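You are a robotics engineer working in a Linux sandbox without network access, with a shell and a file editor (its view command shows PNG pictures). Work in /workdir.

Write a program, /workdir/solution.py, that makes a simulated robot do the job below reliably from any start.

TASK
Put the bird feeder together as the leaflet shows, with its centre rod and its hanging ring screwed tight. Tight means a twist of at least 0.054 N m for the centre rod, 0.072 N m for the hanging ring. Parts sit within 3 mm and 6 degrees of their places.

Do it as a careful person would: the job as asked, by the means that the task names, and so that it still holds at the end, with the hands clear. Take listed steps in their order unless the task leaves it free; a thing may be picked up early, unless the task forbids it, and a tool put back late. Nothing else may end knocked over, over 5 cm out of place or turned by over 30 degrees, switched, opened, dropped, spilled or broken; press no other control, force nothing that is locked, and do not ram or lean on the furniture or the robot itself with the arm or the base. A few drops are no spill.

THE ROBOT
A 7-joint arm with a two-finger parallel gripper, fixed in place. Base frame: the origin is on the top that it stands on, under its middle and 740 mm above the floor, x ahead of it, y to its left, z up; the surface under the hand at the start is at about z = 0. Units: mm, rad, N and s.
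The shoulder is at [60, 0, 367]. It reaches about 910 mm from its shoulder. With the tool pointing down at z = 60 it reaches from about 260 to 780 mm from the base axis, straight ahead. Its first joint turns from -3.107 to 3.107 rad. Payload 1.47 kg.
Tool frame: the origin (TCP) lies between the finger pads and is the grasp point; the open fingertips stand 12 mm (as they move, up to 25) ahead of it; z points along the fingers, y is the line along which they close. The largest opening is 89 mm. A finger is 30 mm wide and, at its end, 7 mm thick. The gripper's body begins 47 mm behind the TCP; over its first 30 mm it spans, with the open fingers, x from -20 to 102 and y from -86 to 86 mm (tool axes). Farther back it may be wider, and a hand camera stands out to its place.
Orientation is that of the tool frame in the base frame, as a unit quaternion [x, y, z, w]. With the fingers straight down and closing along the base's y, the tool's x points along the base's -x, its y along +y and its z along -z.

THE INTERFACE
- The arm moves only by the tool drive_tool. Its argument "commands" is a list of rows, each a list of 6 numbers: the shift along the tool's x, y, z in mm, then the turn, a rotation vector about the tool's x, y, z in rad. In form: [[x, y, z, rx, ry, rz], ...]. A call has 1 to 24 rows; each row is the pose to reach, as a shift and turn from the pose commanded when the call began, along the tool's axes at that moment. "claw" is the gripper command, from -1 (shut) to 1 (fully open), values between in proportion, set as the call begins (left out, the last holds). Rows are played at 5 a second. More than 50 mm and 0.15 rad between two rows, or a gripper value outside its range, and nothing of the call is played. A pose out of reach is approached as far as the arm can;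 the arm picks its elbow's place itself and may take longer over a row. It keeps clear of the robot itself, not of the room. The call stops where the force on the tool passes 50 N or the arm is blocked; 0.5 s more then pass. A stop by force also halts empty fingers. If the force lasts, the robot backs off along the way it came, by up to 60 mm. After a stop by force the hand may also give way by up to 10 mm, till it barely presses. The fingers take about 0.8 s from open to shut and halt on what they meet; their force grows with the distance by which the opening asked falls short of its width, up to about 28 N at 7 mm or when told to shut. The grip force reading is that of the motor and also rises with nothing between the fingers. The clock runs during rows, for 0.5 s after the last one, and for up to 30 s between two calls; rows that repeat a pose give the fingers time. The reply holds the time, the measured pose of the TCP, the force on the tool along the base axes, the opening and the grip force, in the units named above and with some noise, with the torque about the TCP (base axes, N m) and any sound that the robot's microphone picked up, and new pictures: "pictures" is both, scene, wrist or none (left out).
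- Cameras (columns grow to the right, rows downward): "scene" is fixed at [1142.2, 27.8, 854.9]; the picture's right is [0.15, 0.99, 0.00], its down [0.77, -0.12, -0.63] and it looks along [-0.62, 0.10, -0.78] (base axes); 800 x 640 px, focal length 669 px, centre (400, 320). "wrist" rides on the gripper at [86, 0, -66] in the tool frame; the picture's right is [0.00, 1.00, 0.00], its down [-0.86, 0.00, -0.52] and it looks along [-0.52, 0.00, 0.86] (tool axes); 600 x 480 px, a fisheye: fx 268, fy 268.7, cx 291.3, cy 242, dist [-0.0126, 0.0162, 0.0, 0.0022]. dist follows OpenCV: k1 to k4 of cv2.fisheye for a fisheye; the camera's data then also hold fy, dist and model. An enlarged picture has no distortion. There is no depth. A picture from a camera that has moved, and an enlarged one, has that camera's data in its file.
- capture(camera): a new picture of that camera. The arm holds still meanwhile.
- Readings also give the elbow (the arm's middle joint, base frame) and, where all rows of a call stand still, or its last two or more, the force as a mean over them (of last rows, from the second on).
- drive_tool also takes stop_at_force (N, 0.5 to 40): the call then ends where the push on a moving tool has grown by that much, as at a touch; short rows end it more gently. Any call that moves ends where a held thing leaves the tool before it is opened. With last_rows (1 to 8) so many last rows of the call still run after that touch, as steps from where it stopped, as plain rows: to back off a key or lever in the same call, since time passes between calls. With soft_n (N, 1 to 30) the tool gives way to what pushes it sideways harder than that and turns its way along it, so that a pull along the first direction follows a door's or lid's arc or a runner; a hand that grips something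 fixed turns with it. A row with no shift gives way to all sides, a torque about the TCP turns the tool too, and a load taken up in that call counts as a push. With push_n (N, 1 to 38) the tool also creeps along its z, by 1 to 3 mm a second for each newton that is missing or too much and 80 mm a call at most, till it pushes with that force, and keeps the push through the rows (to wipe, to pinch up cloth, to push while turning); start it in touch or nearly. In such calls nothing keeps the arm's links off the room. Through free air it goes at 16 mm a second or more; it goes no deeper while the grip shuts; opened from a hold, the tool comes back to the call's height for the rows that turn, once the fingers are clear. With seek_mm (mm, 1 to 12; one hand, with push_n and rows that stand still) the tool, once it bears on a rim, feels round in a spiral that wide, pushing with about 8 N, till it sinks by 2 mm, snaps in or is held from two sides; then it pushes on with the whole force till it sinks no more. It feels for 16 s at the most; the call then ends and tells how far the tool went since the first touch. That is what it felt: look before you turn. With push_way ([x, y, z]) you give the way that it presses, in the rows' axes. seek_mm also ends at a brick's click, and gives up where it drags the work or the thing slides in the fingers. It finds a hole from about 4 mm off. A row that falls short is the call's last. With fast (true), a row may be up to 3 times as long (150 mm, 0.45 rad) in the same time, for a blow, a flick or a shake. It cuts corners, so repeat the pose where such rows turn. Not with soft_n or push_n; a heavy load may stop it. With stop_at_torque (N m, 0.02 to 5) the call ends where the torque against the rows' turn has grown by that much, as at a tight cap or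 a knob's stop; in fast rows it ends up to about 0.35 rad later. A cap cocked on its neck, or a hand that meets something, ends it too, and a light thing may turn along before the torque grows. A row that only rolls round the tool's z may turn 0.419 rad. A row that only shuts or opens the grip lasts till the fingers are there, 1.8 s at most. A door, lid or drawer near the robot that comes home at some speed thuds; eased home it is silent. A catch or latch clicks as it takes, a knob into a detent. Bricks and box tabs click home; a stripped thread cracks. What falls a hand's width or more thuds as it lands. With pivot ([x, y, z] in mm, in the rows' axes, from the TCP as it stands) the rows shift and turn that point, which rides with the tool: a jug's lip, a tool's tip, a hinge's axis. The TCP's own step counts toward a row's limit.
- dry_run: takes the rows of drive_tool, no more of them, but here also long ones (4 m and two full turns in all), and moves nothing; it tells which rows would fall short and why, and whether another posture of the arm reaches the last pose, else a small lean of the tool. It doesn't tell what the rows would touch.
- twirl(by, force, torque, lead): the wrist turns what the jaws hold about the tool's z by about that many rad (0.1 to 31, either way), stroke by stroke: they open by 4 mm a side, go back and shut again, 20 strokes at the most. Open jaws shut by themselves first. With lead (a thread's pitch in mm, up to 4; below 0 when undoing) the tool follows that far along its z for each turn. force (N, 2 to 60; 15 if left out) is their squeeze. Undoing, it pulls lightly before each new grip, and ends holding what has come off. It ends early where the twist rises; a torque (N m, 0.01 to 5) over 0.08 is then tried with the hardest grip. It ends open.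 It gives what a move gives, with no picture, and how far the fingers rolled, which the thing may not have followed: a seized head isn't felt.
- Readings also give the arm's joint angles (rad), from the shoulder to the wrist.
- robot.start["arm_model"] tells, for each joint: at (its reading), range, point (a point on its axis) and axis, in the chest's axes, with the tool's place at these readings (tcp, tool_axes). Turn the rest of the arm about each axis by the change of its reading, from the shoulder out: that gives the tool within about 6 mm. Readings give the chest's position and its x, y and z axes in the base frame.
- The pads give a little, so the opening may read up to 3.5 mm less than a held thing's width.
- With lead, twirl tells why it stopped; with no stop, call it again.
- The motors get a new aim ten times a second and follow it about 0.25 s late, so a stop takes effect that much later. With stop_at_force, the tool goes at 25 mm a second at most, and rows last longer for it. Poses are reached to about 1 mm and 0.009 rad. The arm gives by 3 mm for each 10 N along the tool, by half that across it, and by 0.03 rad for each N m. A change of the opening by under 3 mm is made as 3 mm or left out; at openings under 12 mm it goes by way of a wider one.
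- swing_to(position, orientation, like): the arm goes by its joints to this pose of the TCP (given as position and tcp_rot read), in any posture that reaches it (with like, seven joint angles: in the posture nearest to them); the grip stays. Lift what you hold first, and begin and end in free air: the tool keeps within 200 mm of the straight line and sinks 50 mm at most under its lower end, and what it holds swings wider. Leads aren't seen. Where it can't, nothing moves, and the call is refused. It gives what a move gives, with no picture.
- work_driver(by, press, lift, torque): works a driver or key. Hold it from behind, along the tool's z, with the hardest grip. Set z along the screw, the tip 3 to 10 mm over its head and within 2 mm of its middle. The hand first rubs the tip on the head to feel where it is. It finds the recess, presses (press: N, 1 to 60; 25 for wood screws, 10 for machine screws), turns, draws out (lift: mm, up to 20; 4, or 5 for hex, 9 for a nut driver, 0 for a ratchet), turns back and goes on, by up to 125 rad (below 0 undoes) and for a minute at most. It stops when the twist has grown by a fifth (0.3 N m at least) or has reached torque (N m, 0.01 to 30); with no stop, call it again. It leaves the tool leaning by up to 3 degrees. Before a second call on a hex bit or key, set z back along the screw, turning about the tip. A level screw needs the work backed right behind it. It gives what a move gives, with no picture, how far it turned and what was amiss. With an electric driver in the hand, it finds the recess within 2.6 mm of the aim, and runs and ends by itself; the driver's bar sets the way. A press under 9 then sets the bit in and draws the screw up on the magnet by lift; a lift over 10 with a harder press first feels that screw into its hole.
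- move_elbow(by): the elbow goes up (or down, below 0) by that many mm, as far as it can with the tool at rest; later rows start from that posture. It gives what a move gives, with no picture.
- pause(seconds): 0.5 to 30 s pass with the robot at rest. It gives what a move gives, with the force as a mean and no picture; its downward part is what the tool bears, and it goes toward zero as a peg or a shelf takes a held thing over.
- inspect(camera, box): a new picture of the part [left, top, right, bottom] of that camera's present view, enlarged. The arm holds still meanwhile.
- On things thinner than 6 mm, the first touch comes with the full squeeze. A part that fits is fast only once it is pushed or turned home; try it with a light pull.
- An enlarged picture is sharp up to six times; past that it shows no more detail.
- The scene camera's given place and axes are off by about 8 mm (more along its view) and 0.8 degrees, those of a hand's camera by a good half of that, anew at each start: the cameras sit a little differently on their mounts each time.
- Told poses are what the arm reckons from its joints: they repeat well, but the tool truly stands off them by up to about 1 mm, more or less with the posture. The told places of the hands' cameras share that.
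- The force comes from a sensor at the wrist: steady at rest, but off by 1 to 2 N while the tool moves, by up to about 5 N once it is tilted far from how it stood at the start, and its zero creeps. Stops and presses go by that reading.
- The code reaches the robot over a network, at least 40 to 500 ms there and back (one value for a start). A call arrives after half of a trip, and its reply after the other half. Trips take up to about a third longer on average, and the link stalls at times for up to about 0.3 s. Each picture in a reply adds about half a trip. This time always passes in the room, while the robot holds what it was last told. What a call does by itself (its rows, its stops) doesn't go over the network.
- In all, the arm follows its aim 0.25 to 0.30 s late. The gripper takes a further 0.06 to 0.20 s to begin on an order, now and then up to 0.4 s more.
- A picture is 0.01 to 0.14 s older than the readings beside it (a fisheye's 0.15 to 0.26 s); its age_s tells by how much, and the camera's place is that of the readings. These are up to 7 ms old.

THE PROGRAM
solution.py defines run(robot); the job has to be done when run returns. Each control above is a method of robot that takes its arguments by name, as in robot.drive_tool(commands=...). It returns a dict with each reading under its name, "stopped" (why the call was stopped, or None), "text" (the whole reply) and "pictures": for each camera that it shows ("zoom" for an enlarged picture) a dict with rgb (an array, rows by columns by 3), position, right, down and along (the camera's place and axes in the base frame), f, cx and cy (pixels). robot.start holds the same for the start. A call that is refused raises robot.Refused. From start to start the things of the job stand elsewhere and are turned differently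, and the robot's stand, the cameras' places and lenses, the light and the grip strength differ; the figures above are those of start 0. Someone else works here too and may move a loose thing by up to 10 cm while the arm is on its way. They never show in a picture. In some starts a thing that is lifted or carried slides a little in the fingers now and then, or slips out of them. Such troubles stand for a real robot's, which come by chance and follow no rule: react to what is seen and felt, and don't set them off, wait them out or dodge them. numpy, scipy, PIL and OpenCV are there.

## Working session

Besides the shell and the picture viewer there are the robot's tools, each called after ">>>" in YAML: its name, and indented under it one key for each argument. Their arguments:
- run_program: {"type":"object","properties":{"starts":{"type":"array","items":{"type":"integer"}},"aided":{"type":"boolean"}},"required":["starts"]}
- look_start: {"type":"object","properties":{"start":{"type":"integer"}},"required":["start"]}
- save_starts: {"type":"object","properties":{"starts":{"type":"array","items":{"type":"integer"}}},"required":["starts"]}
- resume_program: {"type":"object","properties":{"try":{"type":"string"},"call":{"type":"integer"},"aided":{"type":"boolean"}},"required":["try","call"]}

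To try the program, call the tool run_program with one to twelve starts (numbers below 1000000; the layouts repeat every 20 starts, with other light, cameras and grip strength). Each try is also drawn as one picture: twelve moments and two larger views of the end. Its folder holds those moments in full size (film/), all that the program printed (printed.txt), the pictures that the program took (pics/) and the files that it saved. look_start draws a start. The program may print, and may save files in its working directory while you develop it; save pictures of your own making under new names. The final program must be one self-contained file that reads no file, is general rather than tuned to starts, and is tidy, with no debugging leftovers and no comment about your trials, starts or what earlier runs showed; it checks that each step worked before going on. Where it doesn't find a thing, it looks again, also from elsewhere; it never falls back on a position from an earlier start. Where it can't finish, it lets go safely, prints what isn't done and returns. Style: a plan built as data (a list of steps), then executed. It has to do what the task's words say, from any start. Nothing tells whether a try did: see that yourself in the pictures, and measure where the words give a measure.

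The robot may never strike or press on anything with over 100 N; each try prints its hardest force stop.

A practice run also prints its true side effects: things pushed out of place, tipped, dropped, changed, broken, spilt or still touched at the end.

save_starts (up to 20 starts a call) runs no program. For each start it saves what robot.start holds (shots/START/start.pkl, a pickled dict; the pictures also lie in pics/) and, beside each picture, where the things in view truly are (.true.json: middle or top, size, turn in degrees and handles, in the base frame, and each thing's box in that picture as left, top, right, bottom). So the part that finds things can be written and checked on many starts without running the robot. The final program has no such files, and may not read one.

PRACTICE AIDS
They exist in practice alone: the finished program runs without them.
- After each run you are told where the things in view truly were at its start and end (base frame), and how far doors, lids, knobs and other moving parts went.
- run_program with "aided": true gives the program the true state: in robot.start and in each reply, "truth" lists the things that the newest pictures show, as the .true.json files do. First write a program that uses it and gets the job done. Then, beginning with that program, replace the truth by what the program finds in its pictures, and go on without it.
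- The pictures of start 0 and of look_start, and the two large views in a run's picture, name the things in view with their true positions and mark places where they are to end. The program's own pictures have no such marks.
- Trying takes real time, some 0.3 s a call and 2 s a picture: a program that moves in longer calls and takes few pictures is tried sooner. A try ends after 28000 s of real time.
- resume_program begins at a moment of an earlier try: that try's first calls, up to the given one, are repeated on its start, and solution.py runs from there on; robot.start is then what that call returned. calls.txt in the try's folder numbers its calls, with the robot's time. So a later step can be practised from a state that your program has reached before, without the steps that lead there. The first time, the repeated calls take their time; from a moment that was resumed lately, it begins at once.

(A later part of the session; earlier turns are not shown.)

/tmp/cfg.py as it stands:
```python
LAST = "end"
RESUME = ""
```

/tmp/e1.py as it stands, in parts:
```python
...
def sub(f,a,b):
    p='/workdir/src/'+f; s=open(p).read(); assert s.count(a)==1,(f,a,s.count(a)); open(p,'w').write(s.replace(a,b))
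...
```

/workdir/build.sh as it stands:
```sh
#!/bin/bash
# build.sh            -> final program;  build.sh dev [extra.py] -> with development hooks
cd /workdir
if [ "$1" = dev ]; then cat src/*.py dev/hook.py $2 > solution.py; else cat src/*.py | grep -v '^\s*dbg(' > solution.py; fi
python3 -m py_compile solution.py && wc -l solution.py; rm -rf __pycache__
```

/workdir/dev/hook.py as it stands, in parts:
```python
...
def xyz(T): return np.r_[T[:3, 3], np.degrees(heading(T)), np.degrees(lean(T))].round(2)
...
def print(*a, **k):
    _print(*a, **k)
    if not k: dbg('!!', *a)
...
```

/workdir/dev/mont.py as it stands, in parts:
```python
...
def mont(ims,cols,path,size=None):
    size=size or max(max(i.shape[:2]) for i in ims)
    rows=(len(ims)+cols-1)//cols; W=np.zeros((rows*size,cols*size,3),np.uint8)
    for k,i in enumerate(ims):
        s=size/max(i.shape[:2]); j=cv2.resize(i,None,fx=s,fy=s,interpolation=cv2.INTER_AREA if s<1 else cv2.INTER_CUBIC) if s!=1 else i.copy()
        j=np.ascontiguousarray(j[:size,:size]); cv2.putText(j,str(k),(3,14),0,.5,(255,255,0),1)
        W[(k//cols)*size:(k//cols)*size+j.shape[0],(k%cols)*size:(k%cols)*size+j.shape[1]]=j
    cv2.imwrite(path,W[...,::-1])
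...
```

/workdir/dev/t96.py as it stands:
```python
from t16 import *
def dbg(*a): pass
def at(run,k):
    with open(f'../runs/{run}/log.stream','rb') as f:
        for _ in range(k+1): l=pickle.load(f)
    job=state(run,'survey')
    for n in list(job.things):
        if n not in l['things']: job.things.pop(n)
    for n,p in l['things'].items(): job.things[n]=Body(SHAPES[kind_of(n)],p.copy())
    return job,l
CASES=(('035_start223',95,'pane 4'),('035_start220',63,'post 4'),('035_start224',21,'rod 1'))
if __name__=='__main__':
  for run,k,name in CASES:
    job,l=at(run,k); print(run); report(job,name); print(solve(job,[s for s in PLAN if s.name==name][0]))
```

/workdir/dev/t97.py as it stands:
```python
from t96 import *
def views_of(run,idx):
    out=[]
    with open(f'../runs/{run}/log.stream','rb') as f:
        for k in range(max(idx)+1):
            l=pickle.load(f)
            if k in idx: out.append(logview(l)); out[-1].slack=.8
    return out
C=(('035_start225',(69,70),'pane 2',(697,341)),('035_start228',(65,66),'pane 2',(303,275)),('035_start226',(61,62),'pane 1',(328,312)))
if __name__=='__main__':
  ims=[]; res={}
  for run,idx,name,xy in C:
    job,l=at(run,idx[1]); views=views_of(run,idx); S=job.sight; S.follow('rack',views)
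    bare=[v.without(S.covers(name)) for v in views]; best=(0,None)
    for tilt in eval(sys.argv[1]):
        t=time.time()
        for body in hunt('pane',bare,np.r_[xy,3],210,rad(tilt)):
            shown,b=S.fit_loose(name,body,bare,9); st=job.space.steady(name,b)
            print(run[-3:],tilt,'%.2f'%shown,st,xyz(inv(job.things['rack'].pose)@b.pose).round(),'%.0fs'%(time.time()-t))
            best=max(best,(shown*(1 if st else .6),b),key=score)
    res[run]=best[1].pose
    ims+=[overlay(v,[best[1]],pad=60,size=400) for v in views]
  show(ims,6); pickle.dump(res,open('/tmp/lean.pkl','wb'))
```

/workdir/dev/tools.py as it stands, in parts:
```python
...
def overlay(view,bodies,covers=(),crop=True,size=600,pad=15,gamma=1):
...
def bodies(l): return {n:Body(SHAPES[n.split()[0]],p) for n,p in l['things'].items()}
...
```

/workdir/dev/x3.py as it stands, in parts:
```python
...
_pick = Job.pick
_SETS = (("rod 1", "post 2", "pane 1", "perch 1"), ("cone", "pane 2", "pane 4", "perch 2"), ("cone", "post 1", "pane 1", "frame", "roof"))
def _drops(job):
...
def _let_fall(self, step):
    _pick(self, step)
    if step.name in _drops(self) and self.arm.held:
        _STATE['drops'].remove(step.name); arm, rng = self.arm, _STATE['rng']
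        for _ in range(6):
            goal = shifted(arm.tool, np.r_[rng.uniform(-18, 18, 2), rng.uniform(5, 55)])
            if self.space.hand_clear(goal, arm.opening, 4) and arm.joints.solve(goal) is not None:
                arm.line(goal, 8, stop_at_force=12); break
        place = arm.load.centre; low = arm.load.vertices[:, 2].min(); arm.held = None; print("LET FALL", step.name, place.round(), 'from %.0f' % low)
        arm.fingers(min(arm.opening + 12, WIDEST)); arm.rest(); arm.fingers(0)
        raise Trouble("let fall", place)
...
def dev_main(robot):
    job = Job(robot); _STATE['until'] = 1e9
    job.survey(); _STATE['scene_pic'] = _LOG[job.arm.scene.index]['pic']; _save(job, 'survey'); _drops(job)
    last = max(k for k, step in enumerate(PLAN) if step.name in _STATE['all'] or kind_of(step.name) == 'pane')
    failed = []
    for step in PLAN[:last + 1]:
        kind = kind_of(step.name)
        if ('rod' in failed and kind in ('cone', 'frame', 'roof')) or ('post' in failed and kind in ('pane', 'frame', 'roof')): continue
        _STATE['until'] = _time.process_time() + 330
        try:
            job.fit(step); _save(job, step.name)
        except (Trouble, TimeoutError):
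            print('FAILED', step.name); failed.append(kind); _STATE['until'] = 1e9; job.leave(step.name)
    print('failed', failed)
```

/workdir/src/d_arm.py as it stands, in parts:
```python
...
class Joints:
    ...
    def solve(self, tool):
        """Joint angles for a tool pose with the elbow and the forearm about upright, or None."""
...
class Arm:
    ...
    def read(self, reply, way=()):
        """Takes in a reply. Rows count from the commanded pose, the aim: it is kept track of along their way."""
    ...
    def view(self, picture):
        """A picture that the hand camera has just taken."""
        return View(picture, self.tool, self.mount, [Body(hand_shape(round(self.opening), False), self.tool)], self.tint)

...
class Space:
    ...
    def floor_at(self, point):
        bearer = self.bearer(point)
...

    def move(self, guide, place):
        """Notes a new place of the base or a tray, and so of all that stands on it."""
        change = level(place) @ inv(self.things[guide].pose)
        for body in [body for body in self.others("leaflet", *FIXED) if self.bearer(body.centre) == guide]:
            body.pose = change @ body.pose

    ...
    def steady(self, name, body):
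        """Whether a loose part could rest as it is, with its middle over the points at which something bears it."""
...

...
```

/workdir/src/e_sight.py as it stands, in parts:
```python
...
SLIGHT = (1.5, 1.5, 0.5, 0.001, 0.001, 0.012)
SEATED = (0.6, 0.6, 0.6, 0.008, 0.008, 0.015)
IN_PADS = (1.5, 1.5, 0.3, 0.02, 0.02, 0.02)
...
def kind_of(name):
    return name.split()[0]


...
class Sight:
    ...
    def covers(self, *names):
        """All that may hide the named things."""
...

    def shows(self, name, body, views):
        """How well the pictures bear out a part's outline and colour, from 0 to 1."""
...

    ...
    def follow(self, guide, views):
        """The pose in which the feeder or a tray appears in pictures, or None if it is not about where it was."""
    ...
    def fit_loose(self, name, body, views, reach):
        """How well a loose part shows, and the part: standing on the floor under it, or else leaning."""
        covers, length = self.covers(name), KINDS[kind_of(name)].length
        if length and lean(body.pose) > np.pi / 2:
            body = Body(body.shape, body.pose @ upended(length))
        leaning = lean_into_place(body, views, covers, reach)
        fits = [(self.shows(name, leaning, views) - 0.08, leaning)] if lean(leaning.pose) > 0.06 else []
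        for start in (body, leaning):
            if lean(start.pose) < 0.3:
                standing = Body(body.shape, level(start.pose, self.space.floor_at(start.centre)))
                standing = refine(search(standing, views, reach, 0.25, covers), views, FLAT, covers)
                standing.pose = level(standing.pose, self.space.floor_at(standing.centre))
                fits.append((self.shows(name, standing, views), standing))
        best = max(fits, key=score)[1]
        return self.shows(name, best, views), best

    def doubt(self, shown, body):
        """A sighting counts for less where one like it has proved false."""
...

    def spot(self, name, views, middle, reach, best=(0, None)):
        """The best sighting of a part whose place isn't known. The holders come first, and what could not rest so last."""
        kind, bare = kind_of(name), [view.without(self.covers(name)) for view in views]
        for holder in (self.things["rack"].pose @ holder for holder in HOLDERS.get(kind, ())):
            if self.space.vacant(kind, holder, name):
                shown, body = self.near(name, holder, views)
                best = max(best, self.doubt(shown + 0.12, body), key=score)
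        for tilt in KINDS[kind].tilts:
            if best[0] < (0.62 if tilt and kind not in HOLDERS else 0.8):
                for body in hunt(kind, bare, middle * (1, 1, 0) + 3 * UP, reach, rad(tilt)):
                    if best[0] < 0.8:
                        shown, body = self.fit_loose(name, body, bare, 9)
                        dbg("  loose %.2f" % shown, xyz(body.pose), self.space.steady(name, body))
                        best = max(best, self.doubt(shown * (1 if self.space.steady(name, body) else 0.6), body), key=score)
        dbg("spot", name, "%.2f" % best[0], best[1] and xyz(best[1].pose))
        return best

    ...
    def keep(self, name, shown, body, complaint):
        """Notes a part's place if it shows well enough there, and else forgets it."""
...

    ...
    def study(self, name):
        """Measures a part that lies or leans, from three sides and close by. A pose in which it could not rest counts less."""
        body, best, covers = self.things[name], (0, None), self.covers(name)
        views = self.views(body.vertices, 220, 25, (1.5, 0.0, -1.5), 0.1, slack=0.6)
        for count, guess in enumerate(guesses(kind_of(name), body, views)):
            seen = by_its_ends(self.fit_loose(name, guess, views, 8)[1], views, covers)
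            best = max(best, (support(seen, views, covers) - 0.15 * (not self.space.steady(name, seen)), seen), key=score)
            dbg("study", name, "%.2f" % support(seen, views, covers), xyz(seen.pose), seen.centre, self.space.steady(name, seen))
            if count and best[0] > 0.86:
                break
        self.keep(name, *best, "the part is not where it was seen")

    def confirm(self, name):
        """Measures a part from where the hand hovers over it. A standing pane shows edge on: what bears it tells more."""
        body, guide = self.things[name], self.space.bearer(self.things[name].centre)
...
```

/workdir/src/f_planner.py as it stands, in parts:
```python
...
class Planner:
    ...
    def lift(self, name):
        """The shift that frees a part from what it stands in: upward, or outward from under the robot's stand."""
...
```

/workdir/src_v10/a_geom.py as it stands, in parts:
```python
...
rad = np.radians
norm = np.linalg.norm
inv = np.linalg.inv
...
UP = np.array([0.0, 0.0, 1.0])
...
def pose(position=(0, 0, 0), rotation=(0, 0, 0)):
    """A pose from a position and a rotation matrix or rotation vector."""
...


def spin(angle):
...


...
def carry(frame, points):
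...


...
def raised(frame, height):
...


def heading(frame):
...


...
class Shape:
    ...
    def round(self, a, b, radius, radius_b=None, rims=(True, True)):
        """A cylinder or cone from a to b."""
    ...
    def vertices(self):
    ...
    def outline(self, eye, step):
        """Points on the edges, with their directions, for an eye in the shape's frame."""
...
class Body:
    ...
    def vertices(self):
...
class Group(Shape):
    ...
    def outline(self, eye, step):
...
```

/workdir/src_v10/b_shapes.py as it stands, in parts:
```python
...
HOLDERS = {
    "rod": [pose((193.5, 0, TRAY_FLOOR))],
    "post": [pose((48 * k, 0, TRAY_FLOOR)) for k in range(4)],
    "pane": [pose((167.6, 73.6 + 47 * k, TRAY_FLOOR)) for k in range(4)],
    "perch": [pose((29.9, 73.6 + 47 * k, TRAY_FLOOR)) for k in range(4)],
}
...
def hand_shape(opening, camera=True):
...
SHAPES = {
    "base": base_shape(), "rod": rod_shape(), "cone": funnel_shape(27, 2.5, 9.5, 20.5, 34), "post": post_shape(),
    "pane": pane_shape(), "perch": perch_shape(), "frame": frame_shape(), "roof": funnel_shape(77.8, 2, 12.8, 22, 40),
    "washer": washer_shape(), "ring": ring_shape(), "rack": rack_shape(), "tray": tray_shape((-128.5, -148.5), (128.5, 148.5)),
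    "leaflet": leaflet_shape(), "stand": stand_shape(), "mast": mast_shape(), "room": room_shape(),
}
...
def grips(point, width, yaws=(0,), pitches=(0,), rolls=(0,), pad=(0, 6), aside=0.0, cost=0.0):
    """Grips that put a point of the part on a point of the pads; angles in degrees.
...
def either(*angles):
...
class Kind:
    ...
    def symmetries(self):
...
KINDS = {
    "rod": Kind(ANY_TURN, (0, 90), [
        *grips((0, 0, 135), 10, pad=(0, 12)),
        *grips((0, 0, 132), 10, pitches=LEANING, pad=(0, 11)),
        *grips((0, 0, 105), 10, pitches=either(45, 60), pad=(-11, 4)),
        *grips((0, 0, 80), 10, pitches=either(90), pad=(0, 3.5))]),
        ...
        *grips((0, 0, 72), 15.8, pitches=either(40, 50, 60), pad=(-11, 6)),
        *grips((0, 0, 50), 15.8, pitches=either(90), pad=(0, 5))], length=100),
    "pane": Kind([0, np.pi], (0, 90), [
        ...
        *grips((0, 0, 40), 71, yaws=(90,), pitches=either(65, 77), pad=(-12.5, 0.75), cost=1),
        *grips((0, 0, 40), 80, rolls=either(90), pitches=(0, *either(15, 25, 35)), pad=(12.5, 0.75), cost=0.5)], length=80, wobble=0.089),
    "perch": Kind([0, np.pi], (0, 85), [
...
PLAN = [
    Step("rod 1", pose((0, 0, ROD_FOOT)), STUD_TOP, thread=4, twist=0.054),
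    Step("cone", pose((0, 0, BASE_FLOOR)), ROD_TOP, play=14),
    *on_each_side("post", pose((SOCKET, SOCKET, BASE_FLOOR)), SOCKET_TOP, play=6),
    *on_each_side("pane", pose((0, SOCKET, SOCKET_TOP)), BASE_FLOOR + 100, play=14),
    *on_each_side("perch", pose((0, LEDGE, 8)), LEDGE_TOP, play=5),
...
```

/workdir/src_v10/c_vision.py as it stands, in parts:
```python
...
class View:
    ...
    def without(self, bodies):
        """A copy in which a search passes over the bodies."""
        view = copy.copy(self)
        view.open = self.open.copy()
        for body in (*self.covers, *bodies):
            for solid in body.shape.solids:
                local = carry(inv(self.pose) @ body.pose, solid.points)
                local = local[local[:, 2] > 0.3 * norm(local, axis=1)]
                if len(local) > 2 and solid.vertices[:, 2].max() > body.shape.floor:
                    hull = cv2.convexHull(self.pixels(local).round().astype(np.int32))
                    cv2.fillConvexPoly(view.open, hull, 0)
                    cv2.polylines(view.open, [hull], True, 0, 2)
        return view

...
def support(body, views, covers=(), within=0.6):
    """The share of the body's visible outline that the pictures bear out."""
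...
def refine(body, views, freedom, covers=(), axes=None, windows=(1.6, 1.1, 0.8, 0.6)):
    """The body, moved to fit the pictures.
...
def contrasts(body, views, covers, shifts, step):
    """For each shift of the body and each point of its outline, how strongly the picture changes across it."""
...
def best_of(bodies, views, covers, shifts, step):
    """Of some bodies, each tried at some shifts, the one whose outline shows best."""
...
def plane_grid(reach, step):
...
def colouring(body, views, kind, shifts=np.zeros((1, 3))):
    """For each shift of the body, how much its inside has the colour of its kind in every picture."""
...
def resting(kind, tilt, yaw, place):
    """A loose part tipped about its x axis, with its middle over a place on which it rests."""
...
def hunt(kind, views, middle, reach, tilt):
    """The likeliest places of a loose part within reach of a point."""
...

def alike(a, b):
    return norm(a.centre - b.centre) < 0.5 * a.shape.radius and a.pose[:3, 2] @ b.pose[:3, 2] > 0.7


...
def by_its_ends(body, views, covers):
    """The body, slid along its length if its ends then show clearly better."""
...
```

View /workdir/pics/m.png

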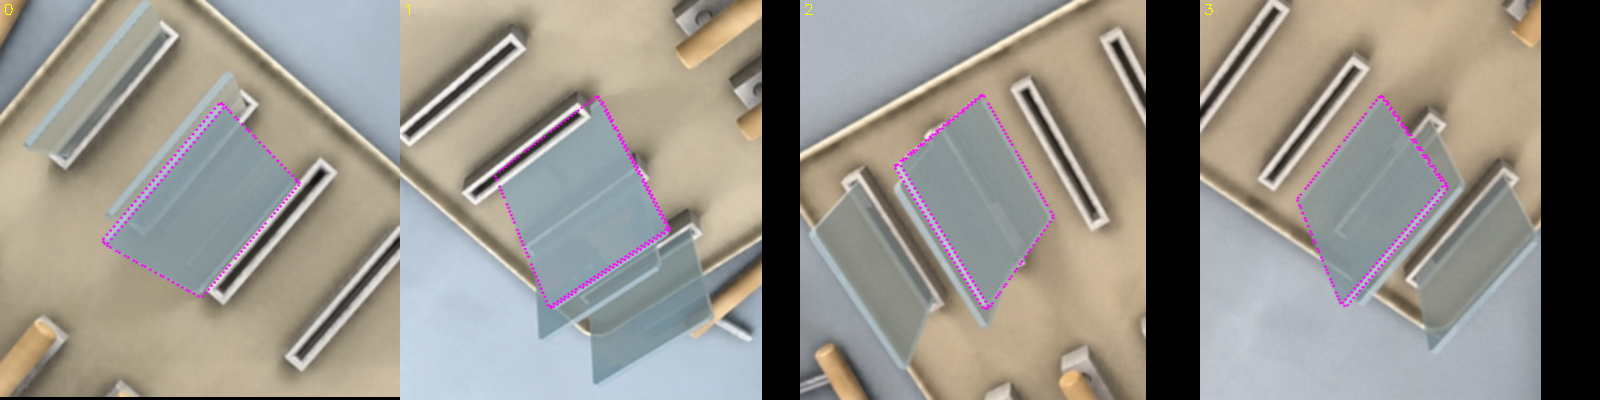

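```bash
cd /workdir; cat > /tmp/e42.py <<'E'
exec(open('/tmp/e1.py').read().split("sub('d_arm.py'")[0])
sub('c_vision.py','''        """A copy in which a search passes over the bodies."""''','''        """A copy in which a search passes over the bodies; of a clear one, only over its outline."""''')
sub('c_vision.py','''                    cv2.fillConvexPoly(view.open, hull, 0)
                    cv2.polylines(view.open, [hull], True, 0, 2)
''','''                    cv2.polylines(view.open, [hull], True, 0, 5 if body.shape.clear else 2)
                    if not body.shape.clear:
                        cv2.fillConvexPoly(view.open, hull, 0)
''')
sub('c_vision.py','''def alike(a, b):''','''def hunt_in_row(kind, views, rack):
    """The likeliest places of a part that has fallen among its holders and leans there, in line with them."""
    middle = carry(rack, np.mean(HOLDERS[kind], 0)[:3, 3])
    shifts = plane_grid((24, 130), 2.5).reshape(-1, 3) @ rack[:3, :3].T
    finds = [best_of([resting(kind, tilt, heading(rack), middle)], views, (), shifts, 2.5) for tilt in rad(either(*range(14, 80, 7)))]
    return sorted(finds, key=lambda body: -contrasts(body, views, (), np.zeros((1, 3)), 2.5).mean())[:3]


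def alike(a, b):''')
sub('e_sight.py','''        for tilt in KINDS[kind].tilts:
            if best[0] < (0.62 if tilt and kind not in HOLDERS else 0.8):
                for body in hunt(kind, bare, middle * (1, 1, 0) + 3 * UP, reach, rad(tilt)):
                    if best[0] < 0.8:
                        shown, body = self.fit_loose(name, body, bare, 9)
''','''        hunts = [functools.partial(hunt, kind, bare, middle * (1, 1, 0) + 3 * UP, reach, rad(tilt)) for tilt in KINDS[kind].tilts]
        if SHAPES[kind].clear and norm(self.things["rack"].centre - middle) < reach:
            hunts.append(functools.partial(hunt_in_row, kind, bare, self.things["rack"].pose))
        for later, candidates in enumerate(hunts):
            if best[0] < (0.62 if later and kind not in HOLDERS else 0.8):
                for body in candidates():
                    if best[0] < 0.8:
                        shown, body = self.fit_loose(name, body, bare, 9)
''')
sub('e_sight.py','''        self.keep(name, *best, "the part is not where it was seen")

    def confirm''','''        self.keep(name, *best, "the part is not where it was seen")
        self.space.unsink(self.things[name])

    def confirm''')
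sub('d_arm.py','''    def move(self, guide, place):''','''    def unsink(self, body):
        """Raises a body that was measured a little into what it lies on."""
        depth = max(self.floor_at(vertex) - vertex[2] for vertex in body.vertices)
        body.pose = raised(body.pose, np.clip(depth, 0, 1.0))

    def move(self, guide, place):''')
sub('b_shapes.py','''        *grips((0, 0, 40), 80, rolls=either(90), pitches=(0, *either(15, 25, 35)), pad=(12.5, 0.75), cost=0.5)], length=80, wobble=0.089),''',
'''        *grips((0, 0, 40), 80, rolls=either(90), pitches=(0, *either(15, 25, 35)), pad=(12.5, 0.75), cost=0.5),
        *grips((0, 0, 76), 3, pitches=(0, *either(20, 33)), pad=(10, 3), cost=5)], length=80, wobble=0.089),''')
sub('b_shapes.py','''        *grips((0, 0, 50), 15.8, pitches=either(90), pad=(0, 5))], length=100),''','''        *grips((0, 0, 50), 15.8, pitches=either(90), pad=(0, 5)),
        *grips((0, 0, 62), 15.8, pitches=either(90), pad=(0, 2), cost=1)], length=100),''')
E
python3 /tmp/e42.py; grep -n "def vertices" -B2 -A6 src/a_geom.py; grep -n "class Body" -A32 src/a_geom.py; cd dev; cat > t99.py <<'E'
from t97 import *
def dbg(*a): pass
CC=C+(('034_start189',(52,53),'pane 1',(770,260)),('034_start189',(94,95),'pane 3',(500,-30)),('034_start185',(65,66),'pane 1',(700,300)),('035_start223',(62,63),'pane 2',(290,349)),('029_start143',(52,53),'pane 1',(330,380)),('026_start77',(52,53),'pane 1',(330,380)))
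ims=[]
for run,idx,name,xy in CC[int(sys.argv[1])::2]:
    job,l=at(run,idx[1]); views=views_of(run,idx); S=job.sight; S.follow('rack',views); R=job.things['rack'].pose; t=time.time()
    shown,b=S.spot(name,views,np.r_[xy,20.],210)
    job.things[name]=b; step=[s for s in PLAN if s.name==name][0]
    print('##',run,'%.2f'%shown,xyz(inv(R)@b.pose).round(),'%.0fs'%(time.time()-t),flush=True)
    if run=='035_start225':
        print('##',solve(job,step)); job.things[name]=job.things['pane 3']; job.things['pane 3']=b; print('## spare',solve(job,step))
    ims+=[overlay(v,[b],pad=60,size=300) for v in views]
from mont import mont
mont(ims,10,'/workdir/pics/m%s.png'%sys.argv[1],None)
E
(timeout 500 python3 t99.py 0 2>&1 | grep -E "##|Error|line" | cut -c1-120) & timeout 500 python3 t99.py 1 2>&1 | grep -E "##|Error|line" | cut -c1-120; wait
```

```text
190-
191-    @functools.cached_property
192:    def vertices(self):
193-        return np.vstack([solid.vertices for solid in self.solids])
194-
195-    @functools.cached_property
196-    def centre(self):
197-        return (self.vertices.min(0) + self.vertices.max(0)) / 2
198-
--
252-
253-    @property
254:    def vertices(self):
255-        return carry(self.pose, self.shape.vertices)
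256-
257-    @property
258-    def lengthwise(self):
259-        return self.pose[:3, np.ptp(self.shape.vertices, axis=0).argmax()]
260-
245:class Body:
246-    shape: Shape
247-    pose: np.ndarray
248-
249-    @property
250-    def centre(self):
251-        return carry(self.pose, self.shape.centre)
252-
253-    @property
254-    def vertices(self):
255-        return carry(self.pose, self.shape.vertices)
256-
257-    @property
258-    def lengthwise(self):
259-        return self.pose[:3, np.ptp(self.shape.vertices, axis=0).argmax()]
260-
261-    def hides(self, points, eye):
262-        back = inv(self.pose)
263-        return self.shape.hides(carry(back, points), carry(back, eye))
264-
265-    def distance(self, points):
266-        local = carry(inv(self.pose), points)
267-        return np.min([solid.distance(local) for solid in self.shape.solids], 0)
268-
269-
270-class Group(Shape):
271-    """Several bodies that are looked for as one, in the frame of the first."""
272-
273-    def __init__(self, bodies):
274-        super().__init__()
275-        self.members = [Body(body.shape, inv(bodies[0].pose) @ body.pose) for body in bodies]
276-        self.vertices = np.vstack([member.vertices for member in self.members])
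277-
## 035_start228 0.66 [168.  74.   4.  -0.   0.] 40s
## 034_start189 0.91 [ 151.  -14.   20. -170.   99.] 27s
## 034_start185 0.49 [ 37. -63.  -2. -90.  90.] 39s
## 029_start143 1.03 [168.  73.   3.  -0.   1.] 0s
## 035_start225 0.51 [220. 169.  18. -88.  95.] 40s
## ['NONE 1s']
## spare ['F/g6']
## 035_start226 0.56 [167.  75.   4.  -0.   6.] 38s
## 034_start189 0.97 [-266.  -25.    1.  -55.   89.] 28s
## 035_start223 0.76 [166. 145.  20.   0.  90.] 36s
## 026_start77 1.02 [168.  74.   4.  -0.   0.] 0s
```

```bash
cd /workdir/dev; cat > t100.py <<'E'
from t97 import *
def dbg(*a): pass
CC=C[:2]+(('034_start185',(65,66),'pane 1',(700,300)),('035_start223',(62,63),'pane 2',(290,349)),('034_start189',(52,53),'pane 1',(770,260)),C[2])
for run,idx,name,xy in CC[int(sys.argv[1])::2]:
    job,l=at(run,idx[1]); views=views_of(run,idx); S=job.sight; S.follow('rack',views); R=job.things['rack'].pose; cov=S.covers(name)
    for mode in ('outline','none'):
        bare=[v.without(cov if mode=='outline' else [b for b in cov if not b.shape.clear]) for v in views]
        mid=carry(R,(167.6,144,4)); shifts=plane_grid((24,130),2.5).reshape(-1,3)@R[:3,:3].T
        finds=[best_of([resting('pane',tilt,heading(R),mid)],bare,(),shifts,2.5) for tilt in rad(either(*range(14,80,7)))]
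        rows=[(support(refine(b,views,(2,2,2,.04,.04,.04),cov),views,cov),contrasts(b,bare,(),np.zeros((1,3)),2.5).mean(),b) for b in finds]
        rows.sort(key=score,reverse=True)
        print(run[-3:],mode,*['%.2f/%.2f y%.0f l%.0f'%(s,c,xyz(inv(R)@b.pose)[1],xyz(b.pose)[4]) for s,c,b in rows[:5]],sep=' | ')
        print('      fit',*['%.2f %s y%.0f l%.0f'%(s,job.space.steady(name,f),xyz(inv(R)@f.pose)[1],xyz(f.pose)[4]) for s,f in (S.fit_loose(name,b,bare,9) for _,_,b in rows[:3])],sep=' | ',flush=True)
E
(timeout 500 python3 t100.py 0 > /tmp/a.txt 2>&1) & timeout 500 python3 t100.py 1 > /tmp/b.txt 2>&1; wait; grep -hv follow /tmp/a.txt /tmp/b.txt | cut -c1-170
```

```text
225 | outline | 0.71/0.26 y129 l35 | 0.54/0.26 y111 l49 | 0.52/0.31 y288 l42 | 0.44/0.27 y279 l35 | 0.43/0.27 y185 l63
      fit | 0.65 False y131 l34 | 0.43 True y112 l60 | 0.40 False y285 l41
225 | none | 0.71/0.37 y255 l28 | 0.71/0.27 y129 l35 | 0.61/0.39 y236 l14 | 0.54/0.33 y111 l49 | 0.52/0.35 y288 l42
      fit | 0.33 False y252 l15 | 0.54 True y113 l48 | 0.66 True y234 l13
185 | outline | 0.47/0.32 y84 l70 | 0.43/0.27 y60 l28 | 0.42/0.32 y-15 l77 | 0.41/0.30 y282 l35 | 0.40/0.33 y63 l77
      fit | 0.25 True y82 l71 | 0.12 True y65 l0 | 0.23 True y-15 l88
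185 | none | 0.60/0.35 y141 l14 | 0.60/0.39 y102 l14 | 0.60/0.43 y158 l28 | 0.53/0.33 y159 l49 | 0.52/0.37 y85 l28
      fit | 0.70 False y153 l24 | 0.74 True y121 l0 | 0.70 False y154 l24
189 | outline | 0.51/0.28 y67 l14 | 0.48/0.28 y132 l35 | 0.44/0.32 y110 l28 | 0.42/0.28 y109 l14 | 0.34/0.30 y129 l49
      fit | 0.17 True y74 l0 | 0.17 False y130 l51 | 0.18 True y86 l0
189 | none | 0.79/0.36 y189 l14 | 0.63/0.32 y202 l14 | 0.61/0.40 y252 l49 | 0.58/0.33 y181 l35 | 0.55/0.30 y192 l21
      fit | 0.78 True y186 l12 | 0.56 True y185 l28 | 0.45 True y252 l49
228 | outline | 0.77/0.47 y206 l21 | 0.69/0.40 y140 l28 | 0.59/0.39 y147 l21 | 0.52/0.33 y-12 l77 | 0.51/0.32 y121 l63
      fit | 0.73 False y205 l21 | 0.49 True y133 l34 | 0.64 True y142 l25
228 | none | 0.84/0.48 y142 l21 | 0.75/0.34 y194 l14 | 0.72/0.40 y210 l28 | 0.68/0.45 y135 l28 | 0.64/0.48 y203 l21
      fit | 0.81 True y143 l21 | 0.71 False y205 l21 | 0.78 False y203 l20
223 | outline | 0.76/0.41 y143 l77 | 0.74/0.43 y73 l77 | 0.73/0.38 y139 l70 | 0.73/0.41 y74 l70 | 0.37/0.33 y205 l28
      fit | 0.76 True y145 l90 | 0.81 True y69 l86 | 0.76 True y145 l90
223 | none | 0.84/0.42 y189 l14 | 0.76/0.41 y143 l77 | 0.74/0.43 y73 l77 | 0.73/0.38 y139 l70 | 0.73/0.41 y74 l70
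      fit | 0.49 True y204 l26 | 0.76 True y145 l90 | 0.81 True y69 l86
226 | outline | 0.49/0.39 y158 l28 | 0.43/0.35 y65 l77 | 0.41/0.39 y81 l21 | 0.38/0.38 y-14 l70 | 0.36/0.35 y-12 l63
      fit | 0.19 True y167 l34 | 0.22 True y65 l83 | 0.14 False y63 l26
226 | none | 0.74/0.57 y151 l21 | 0.72/0.49 y141 l14 | 0.64/0.46 y269 l35 | 0.63/0.39 y181 l42 | 0.59/0.46 y102 l14
      fit | 0.45 False y156 l26 | 0.45 False y156 l26 | 0.66 False y260 l32
```

```bash
cd /workdir; cat > /tmp/e43.py <<'E'
exec(open('/tmp/e1.py').read().split("sub('d_arm.py'")[0])
sub('c_vision.py','''    """The likeliest places of a part that has fallen among its holders and leans there, in line with them."""''',
'''    """For each lean, the likeliest place of a part that has fallen among its holders and is still in line with them."""''')
sub('c_vision.py','''    finds = [best_of([resting(kind, tilt, heading(rack), middle)], views, (), shifts, 2.5) for tilt in rad(either(*range(14, 80, 7)))]
    return sorted(finds, key=lambda body: -contrasts(body, views, (), np.zeros((1, 3)), 2.5).mean())[:3]
''','''    for tilt in rad(either(*range(14, 80, 3))):
        yield best_of([resting(kind, tilt, heading(rack), middle + UP)], views, (), shifts, 2.0)
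''')
sub('c_vision.py','''    middle = carry(rack, np.mean(HOLDERS[kind], 0)[:3, 3])
    shifts = plane_grid((24, 130), 2.5)''','''    middle = carry(rack, np.mean(HOLDERS[kind], 0)[:3, 3])
    shifts = plane_grid((24, 130), 2.0)''')
sub('c_vision.py','middle + UP)], views','middle)], views')
sub('e_sight.py','''        hunts = [functools.partial(hunt, kind, bare, middle * (1, 1, 0) + 3 * UP, reach, rad(tilt)) for tilt in KINDS[kind].tilts]
        if SHAPES[kind].clear and norm(self.things["rack"].centre - middle) < reach:
            hunts.append(functools.partial(hunt_in_row, kind, bare, self.things["rack"].pose))
        for later, candidates in enumerate(hunts):
            if best[0] < (0.62 if later and kind not in HOLDERS else 0.8):
                for body in candidates():
                    if best[0] < 0.8:
                        shown, body = self.fit_loose(name, body, bare, 9)
                        dbg("  loose %.2f" % shown, xyz(body.pose), self.space.steady(name, body))
                        best = max(best, self.doubt(shown * (1 if self.space.steady(name, body) else 0.6), body), key=score)
''','''        for tilt in KINDS[kind].tilts:
            if best[0] < (0.62 if tilt and kind not in HOLDERS else 0.8):
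                for body in hunt(kind, bare, middle * (1, 1, 0) + 3 * UP, reach, rad(tilt)):
                    if best[0] < 0.8:
                        best = max(best, self.at_rest(name, self.fit_loose(name, body, bare, 9), bare), key=score)
        if SHAPES[kind].clear and best[0] < 0.8 and norm(rack.centre - middle) < reach:
            for body in hunt_in_row(kind, bare, rack.pose):
                best = max(best, self.at_rest(name, refine(body, views, LOOSE, self.covers(name)), bare), key=score)
''')
sub('e_sight.py','''        """The best sighting of a part whose place isn't known. The holders come first, and what could not rest so last."""
        kind, bare = kind_of(name), [view.without(self.covers(name)) for view in views]
        for holder in (self.things["rack"].pose @ holder for holder in HOLDERS.get(kind, ())):''',
'''        """The best sighting of a part whose place isn't known: in a holder, standing, lying, or leaning in the rack."""
        kind, rack, bare = kind_of(name), self.things["rack"], [view.without(self.covers(name)) for view in views]
        for holder in (rack.pose @ holder for holder in HOLDERS.get(kind, ())):''')
sub('e_sight.py','''    def spot(self''','''    def at_rest(self, name, body, views):
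        """A loose part as a sighting, which counts for less if the part could not rest so."""
        dbg("  loose %.2f" % self.shows(name, body, views), xyz(body.pose), self.space.steady(name, body))
        return self.doubt(self.shows(name, body, views) * (1 if self.space.steady(name, body) else 0.6), body)

    def spot(self''')
sub('e_sight.py','''        """How well a loose part shows, and the part: standing on the floor under it, or else leaning."""''','''        """A loose part as the pictures show it: standing on the floor under it, or else leaning."""''')
sub('e_sight.py','''        best = max(fits, key=score)[1]
        return self.shows(name, best, views), best
''','''        return max(fits, key=score)[1]
''')
sub('e_sight.py','''            seen = by_its_ends(self.fit_loose(name, guess, views, 8)[1], views, covers)
            best = max(best, (support(seen, views, covers) - 0.15 * (not self.space.steady(name, seen)), seen), key=score)
''','''            seen = by_its_ends(self.fit_loose(name, guess, views, 8), views, covers)
            if all(norm(seen.centre - other.centre) > 8 for other in covers if other.shape is seen.shape):
                best = max(best, (support(seen, views, covers) - 0.15 * (not self.space.steady(name, seen)), seen), key=score)
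''')
sub('e_sight.py','''        """Measures a part that lies or leans, from three sides and close by. A pose in which it could not rest counts less."""''',
'''        """Measures a part that lies or leans, from three sides and close by.

        A pose in which it could not rest counts less, and one that a known part has doesn't count.
        """''')
sub('e_sight.py','''SEATED = (0.6''','''LOOSE = (2, 2, 2, 0.04, 0.04, 0.04)
SEATED = (0.6''')
E
python3 /tmp/e43.py; cd dev; sed -i "s/print('##',solve(job,step)); job.things/print('##',solve(job,step)); job.things/" t99.py
(timeout 550 python3 t99.py 0 2>&1 | grep -E "##|Error|line" | cut -c1-120) & timeout 550 python3 t99.py 1 2>&1 | grep -E "##|Error|line" | cut -c1-120; wait
```

```text
## 035_start228 0.66 [168.  74.   4.  -0.   0.] 39s
## 034_start189 0.91 [ 151.  -14.   20. -170.   99.] 26s
## 034_start185 0.49 [ 37. -63.  -2. -90.  90.] 38s
## 029_start143 1.03 [168.  73.   3.  -0.   1.] 0s
## 035_start225 0.62 [159. 132.   8.  -0.  31.] 36s
## ['NONE 1s']
## spare ['NONE 1s']
## 035_start226 0.56 [167.  75.   4.  -0.   6.] 36s
## 034_start189 0.97 [-266.  -25.    1.  -55.   89.] 27s
## 035_start223 0.76 [166. 145.  19.   0.  89.] 38s
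## 026_start77 1.02 [168.  74.   4.  -0.   0.] 0s
```

```bash
cd /workdir/dev; cat > t101.py <<'E'
from t97 import *
def dbg(*a): pass
run,idx,name,xy=C[int(sys.argv[1])]
job,l=at(run,idx[1]); views=views_of(run,idx); S=job.sight; S.follow('rack',views); R=job.things['rack'].pose; cov=S.covers(name)
bare=[v.without(cov) for v in views]; rows=[]
for b in hunt_in_row('pane',bare,R):
    f=refine(b,views,LOOSE,cov); f2=refine(f,views,LOOSE,cov)
    rows.append((support(f,views,cov),support(f2,views,cov),colouring(f,bare,'pane')[0],job.space.steady(name,f),xyz(inv(R)@f.pose).round()))
for r in sorted(rows,key=score,reverse=True)[:6]: print(run[-3:],'%.2f %.2f col %.2f'%r[:3],*r[3:])
if sys.argv[1]=='0':
    job.things[name]=Body(SHAPES['pane'],pose((701.43,335.5,3.25))@spin(rad(45.11))@pose(rotation=(-rad(34.11),0,0)))
    print(xyz(inv(R)@job.things[name].pose),carry(inv(R),job.things[name].centre))
    for k,g in list(enumerate(KINDS['pane'].grips))[38:]:
        print(k,[why(job,'pane 3',job.things['pane 3'].pose@a,g,job.planner.lift('pane 3')) for a in KINDS['pane'].symmetries[:2]], 'lowest',Body(hand_shape(3),g.tool).vertices[:,2].min().round(1))
E
(timeout 500 python3 t101.py 0 > /tmp/a.txt 2>&1) & timeout 500 python3 t101.py 1 > /tmp/b.txt 2>&1; wait; grep -hv follow /tmp/a.txt /tmp/b.txt | cut -c1-170
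```

```text
225 0.62 0.62 col 0.49 True [159. 132.   8.  -0.  31.]
225 0.61 0.64 col 0.49 True [158. 126.   7.  -0.  38.]
225 0.59 0.74 col 0.19 True [168. 160.   3.   0.  11.]
225 0.53 0.54 col 0.43 True [157. 113.   8.  -0.  48.]
225 0.50 0.64 col 0.46 True [160. 134.   8.  -0.  31.]
225 0.50 0.39 col 0.17 False [159. 252.   2.   0.  16.]
[158.93 126.3    3.25  -0.11  34.11] [158.97 148.73  36.37]
38 ['ok', 'wrist'] lowest 73.0
39 ['ok', 'wrist'] lowest 72.3
40 ['ikxxx', 'wrist'] lowest 72.3
41 ['ok', 'wrist'] lowest 72.1
42 ['ikxxx', 'wrist'] lowest 72.1
228 0.81 0.82 col 0.81 False [166. 204.   4.   0.  20.]
228 0.81 0.79 col 0.54 False [167. 199.   3.   0.  16.]
228 0.77 0.75 col 0.43 False [167. 208.   5.   0.  23.]
228 0.73 0.72 col 0.51 False [175. 144.  10.  -0.  23.]
228 0.71 0.77 col 0.38 False [170. 197.   4.  -0.  15.]
228 0.70 0.74 col 0.51 False [175. 144.   9.  -0.  23.]
```

```bash
cd /workdir; cat > /tmp/e44.py <<'E'
exec(open('/tmp/e1.py').read().split("sub('d_arm.py'")[0])
sub('e_sight.py','''LOOSE = (2, 2, 2, 0.04, 0.04, 0.04)
''','''ON_ITS_FOOT = (2, 2, 0.1, 0.04, 0.002, 0.04)
''')
sub('e_sight.py','''                best = max(best, self.at_rest(name, refine(body, views, LOOSE, self.covers(name)), bare), key=score)
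''','''                body = refine(body, views, ON_ITS_FOOT, self.covers(name), pose(body.pose[:3, 3], rack.pose[:3, :3]), (3, 2, 1.1, 0.7))
                best = max(best, self.at_rest(name, body, bare), key=score)
''')
E
python3 /tmp/e44.py; cd dev; cat > t101.py <<'E'
from t97 import *
def dbg(*a): pass
CC=C[:2]+(('034_start185',(65,66),'pane 1',(700,300)),('035_start223',(62,63),'pane 2',(290,349)),('034_start189',(52,53),'pane 1',(770,260)),C[2],('035_start228',(75,76),'pane 2',(303,275)))
for run,idx,name,xy in CC[int(sys.argv[1])::2]:
  job,l=at(run,idx[1]); views=views_of(run,idx); S=job.sight; S.follow('rack',views); R=job.things['rack'].pose; cov=S.covers(name)
  bare=[v.without(cov) for v in views]; rows=[]
  for b in hunt_in_row('pane',bare,R):
    f=refine(b,views,ON_ITS_FOOT,cov,pose(b.pose[:3,3],R[:3,:3]),(3,2,1.1,.7))
    rows.append((S.at_rest(name,f,bare)[0],support(f,views,cov),xyz(inv(R)@f.pose).round()))
  print(run[-3:],*['%.2f %.2f %s'%r for r in sorted(rows,key=score,reverse=True)[:3]],sep=' | ')
E
(timeout 500 python3 t101.py 0 > /tmp/a.txt 2>&1) & timeout 500 python3 t101.py 1 > /tmp/b.txt 2>&1; wait; grep -hv -E "follow|loose" /tmp/a.txt /tmp/b.txt | cut -c1-170
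```

```text
225 | 0.61 0.61 [159. 126.   5.  -0.  39.] | 0.52 0.52 [159. 134.   5.  -0.  32.] | 0.47 0.47 [158. 116.   5.  -0.  43.]
185 | 0.30 0.43 [190. 169.   5.  -0.  69.] | 0.26 0.50 [191.  83.   5.  -0.  78.] | 0.24 0.39 [147. 258.   4.  -0.  19.]
189 | 0.87 0.87 [138.  63.   5.  10.  80.] | 0.84 0.84 [138.  64.   5.  10.  79.] | 0.41 0.41 [139.  63.   6.   8.  75.]
228 | 0.71 0.71 [175. 146.   5.  -0.  23.] | 0.63 0.63 [175. 145.   5.  -0.  26.] | 0.63 0.65 [174. 134.   5.  -0.  35.]
228 | 0.66 0.66 [176. 145.   5.  -0.  23.] | 0.64 0.64 [175. 145.   5.  -0.  23.] | 0.64 0.64 [175. 142.   5.  -0.  26.]
223 | 0.73 0.73 [179. 252.   5.  -0.  25.] | 0.72 0.72 [166.  72.   5.   0.  81.] | 0.71 0.71 [166.  72.   5.   0.  82.]
226 | 0.22 0.45 [173.  65.   5.  -0.  81.] | 0.18 0.40 [178.  66.   5.  -0.  54.] | 0.17 0.33 [161. 158.   5.  -0.  50.]
```

```bash
cd /workdir; python3 - <<'E'
s=open('dev/x3.py').read()
s=s.replace('_SETS = (("rod 1", "post 2", "pane 1", "perch 1"), ("cone", "pane 2", "pane 4", "perch 2"), ("cone", "post 1", "pane 1", "frame", "roof"))','_SETS = (("pane 1",), ("pane 2",), ("pane 2",))')
s=s.replace("rng.uniform(-18, 18, 2), rng.uniform(5, 55)","rng.uniform(-11, 11, 2), rng.uniform(5, 35)")
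s=s.replace("        if ('rod' in failed","        if kind == 'cone' or 'pane' in failed: continue\n        if ('rod' in failed")
s=s.replace("+ 330","+ 300")
open('dev/x4.py','w').write(s)
E
./build.sh dev "dev/x1.py dev/x4.py /tmp/cfg.py"; rm -rf src_v11; cp -r src src_v11
```

```text
2401 solution.py
```

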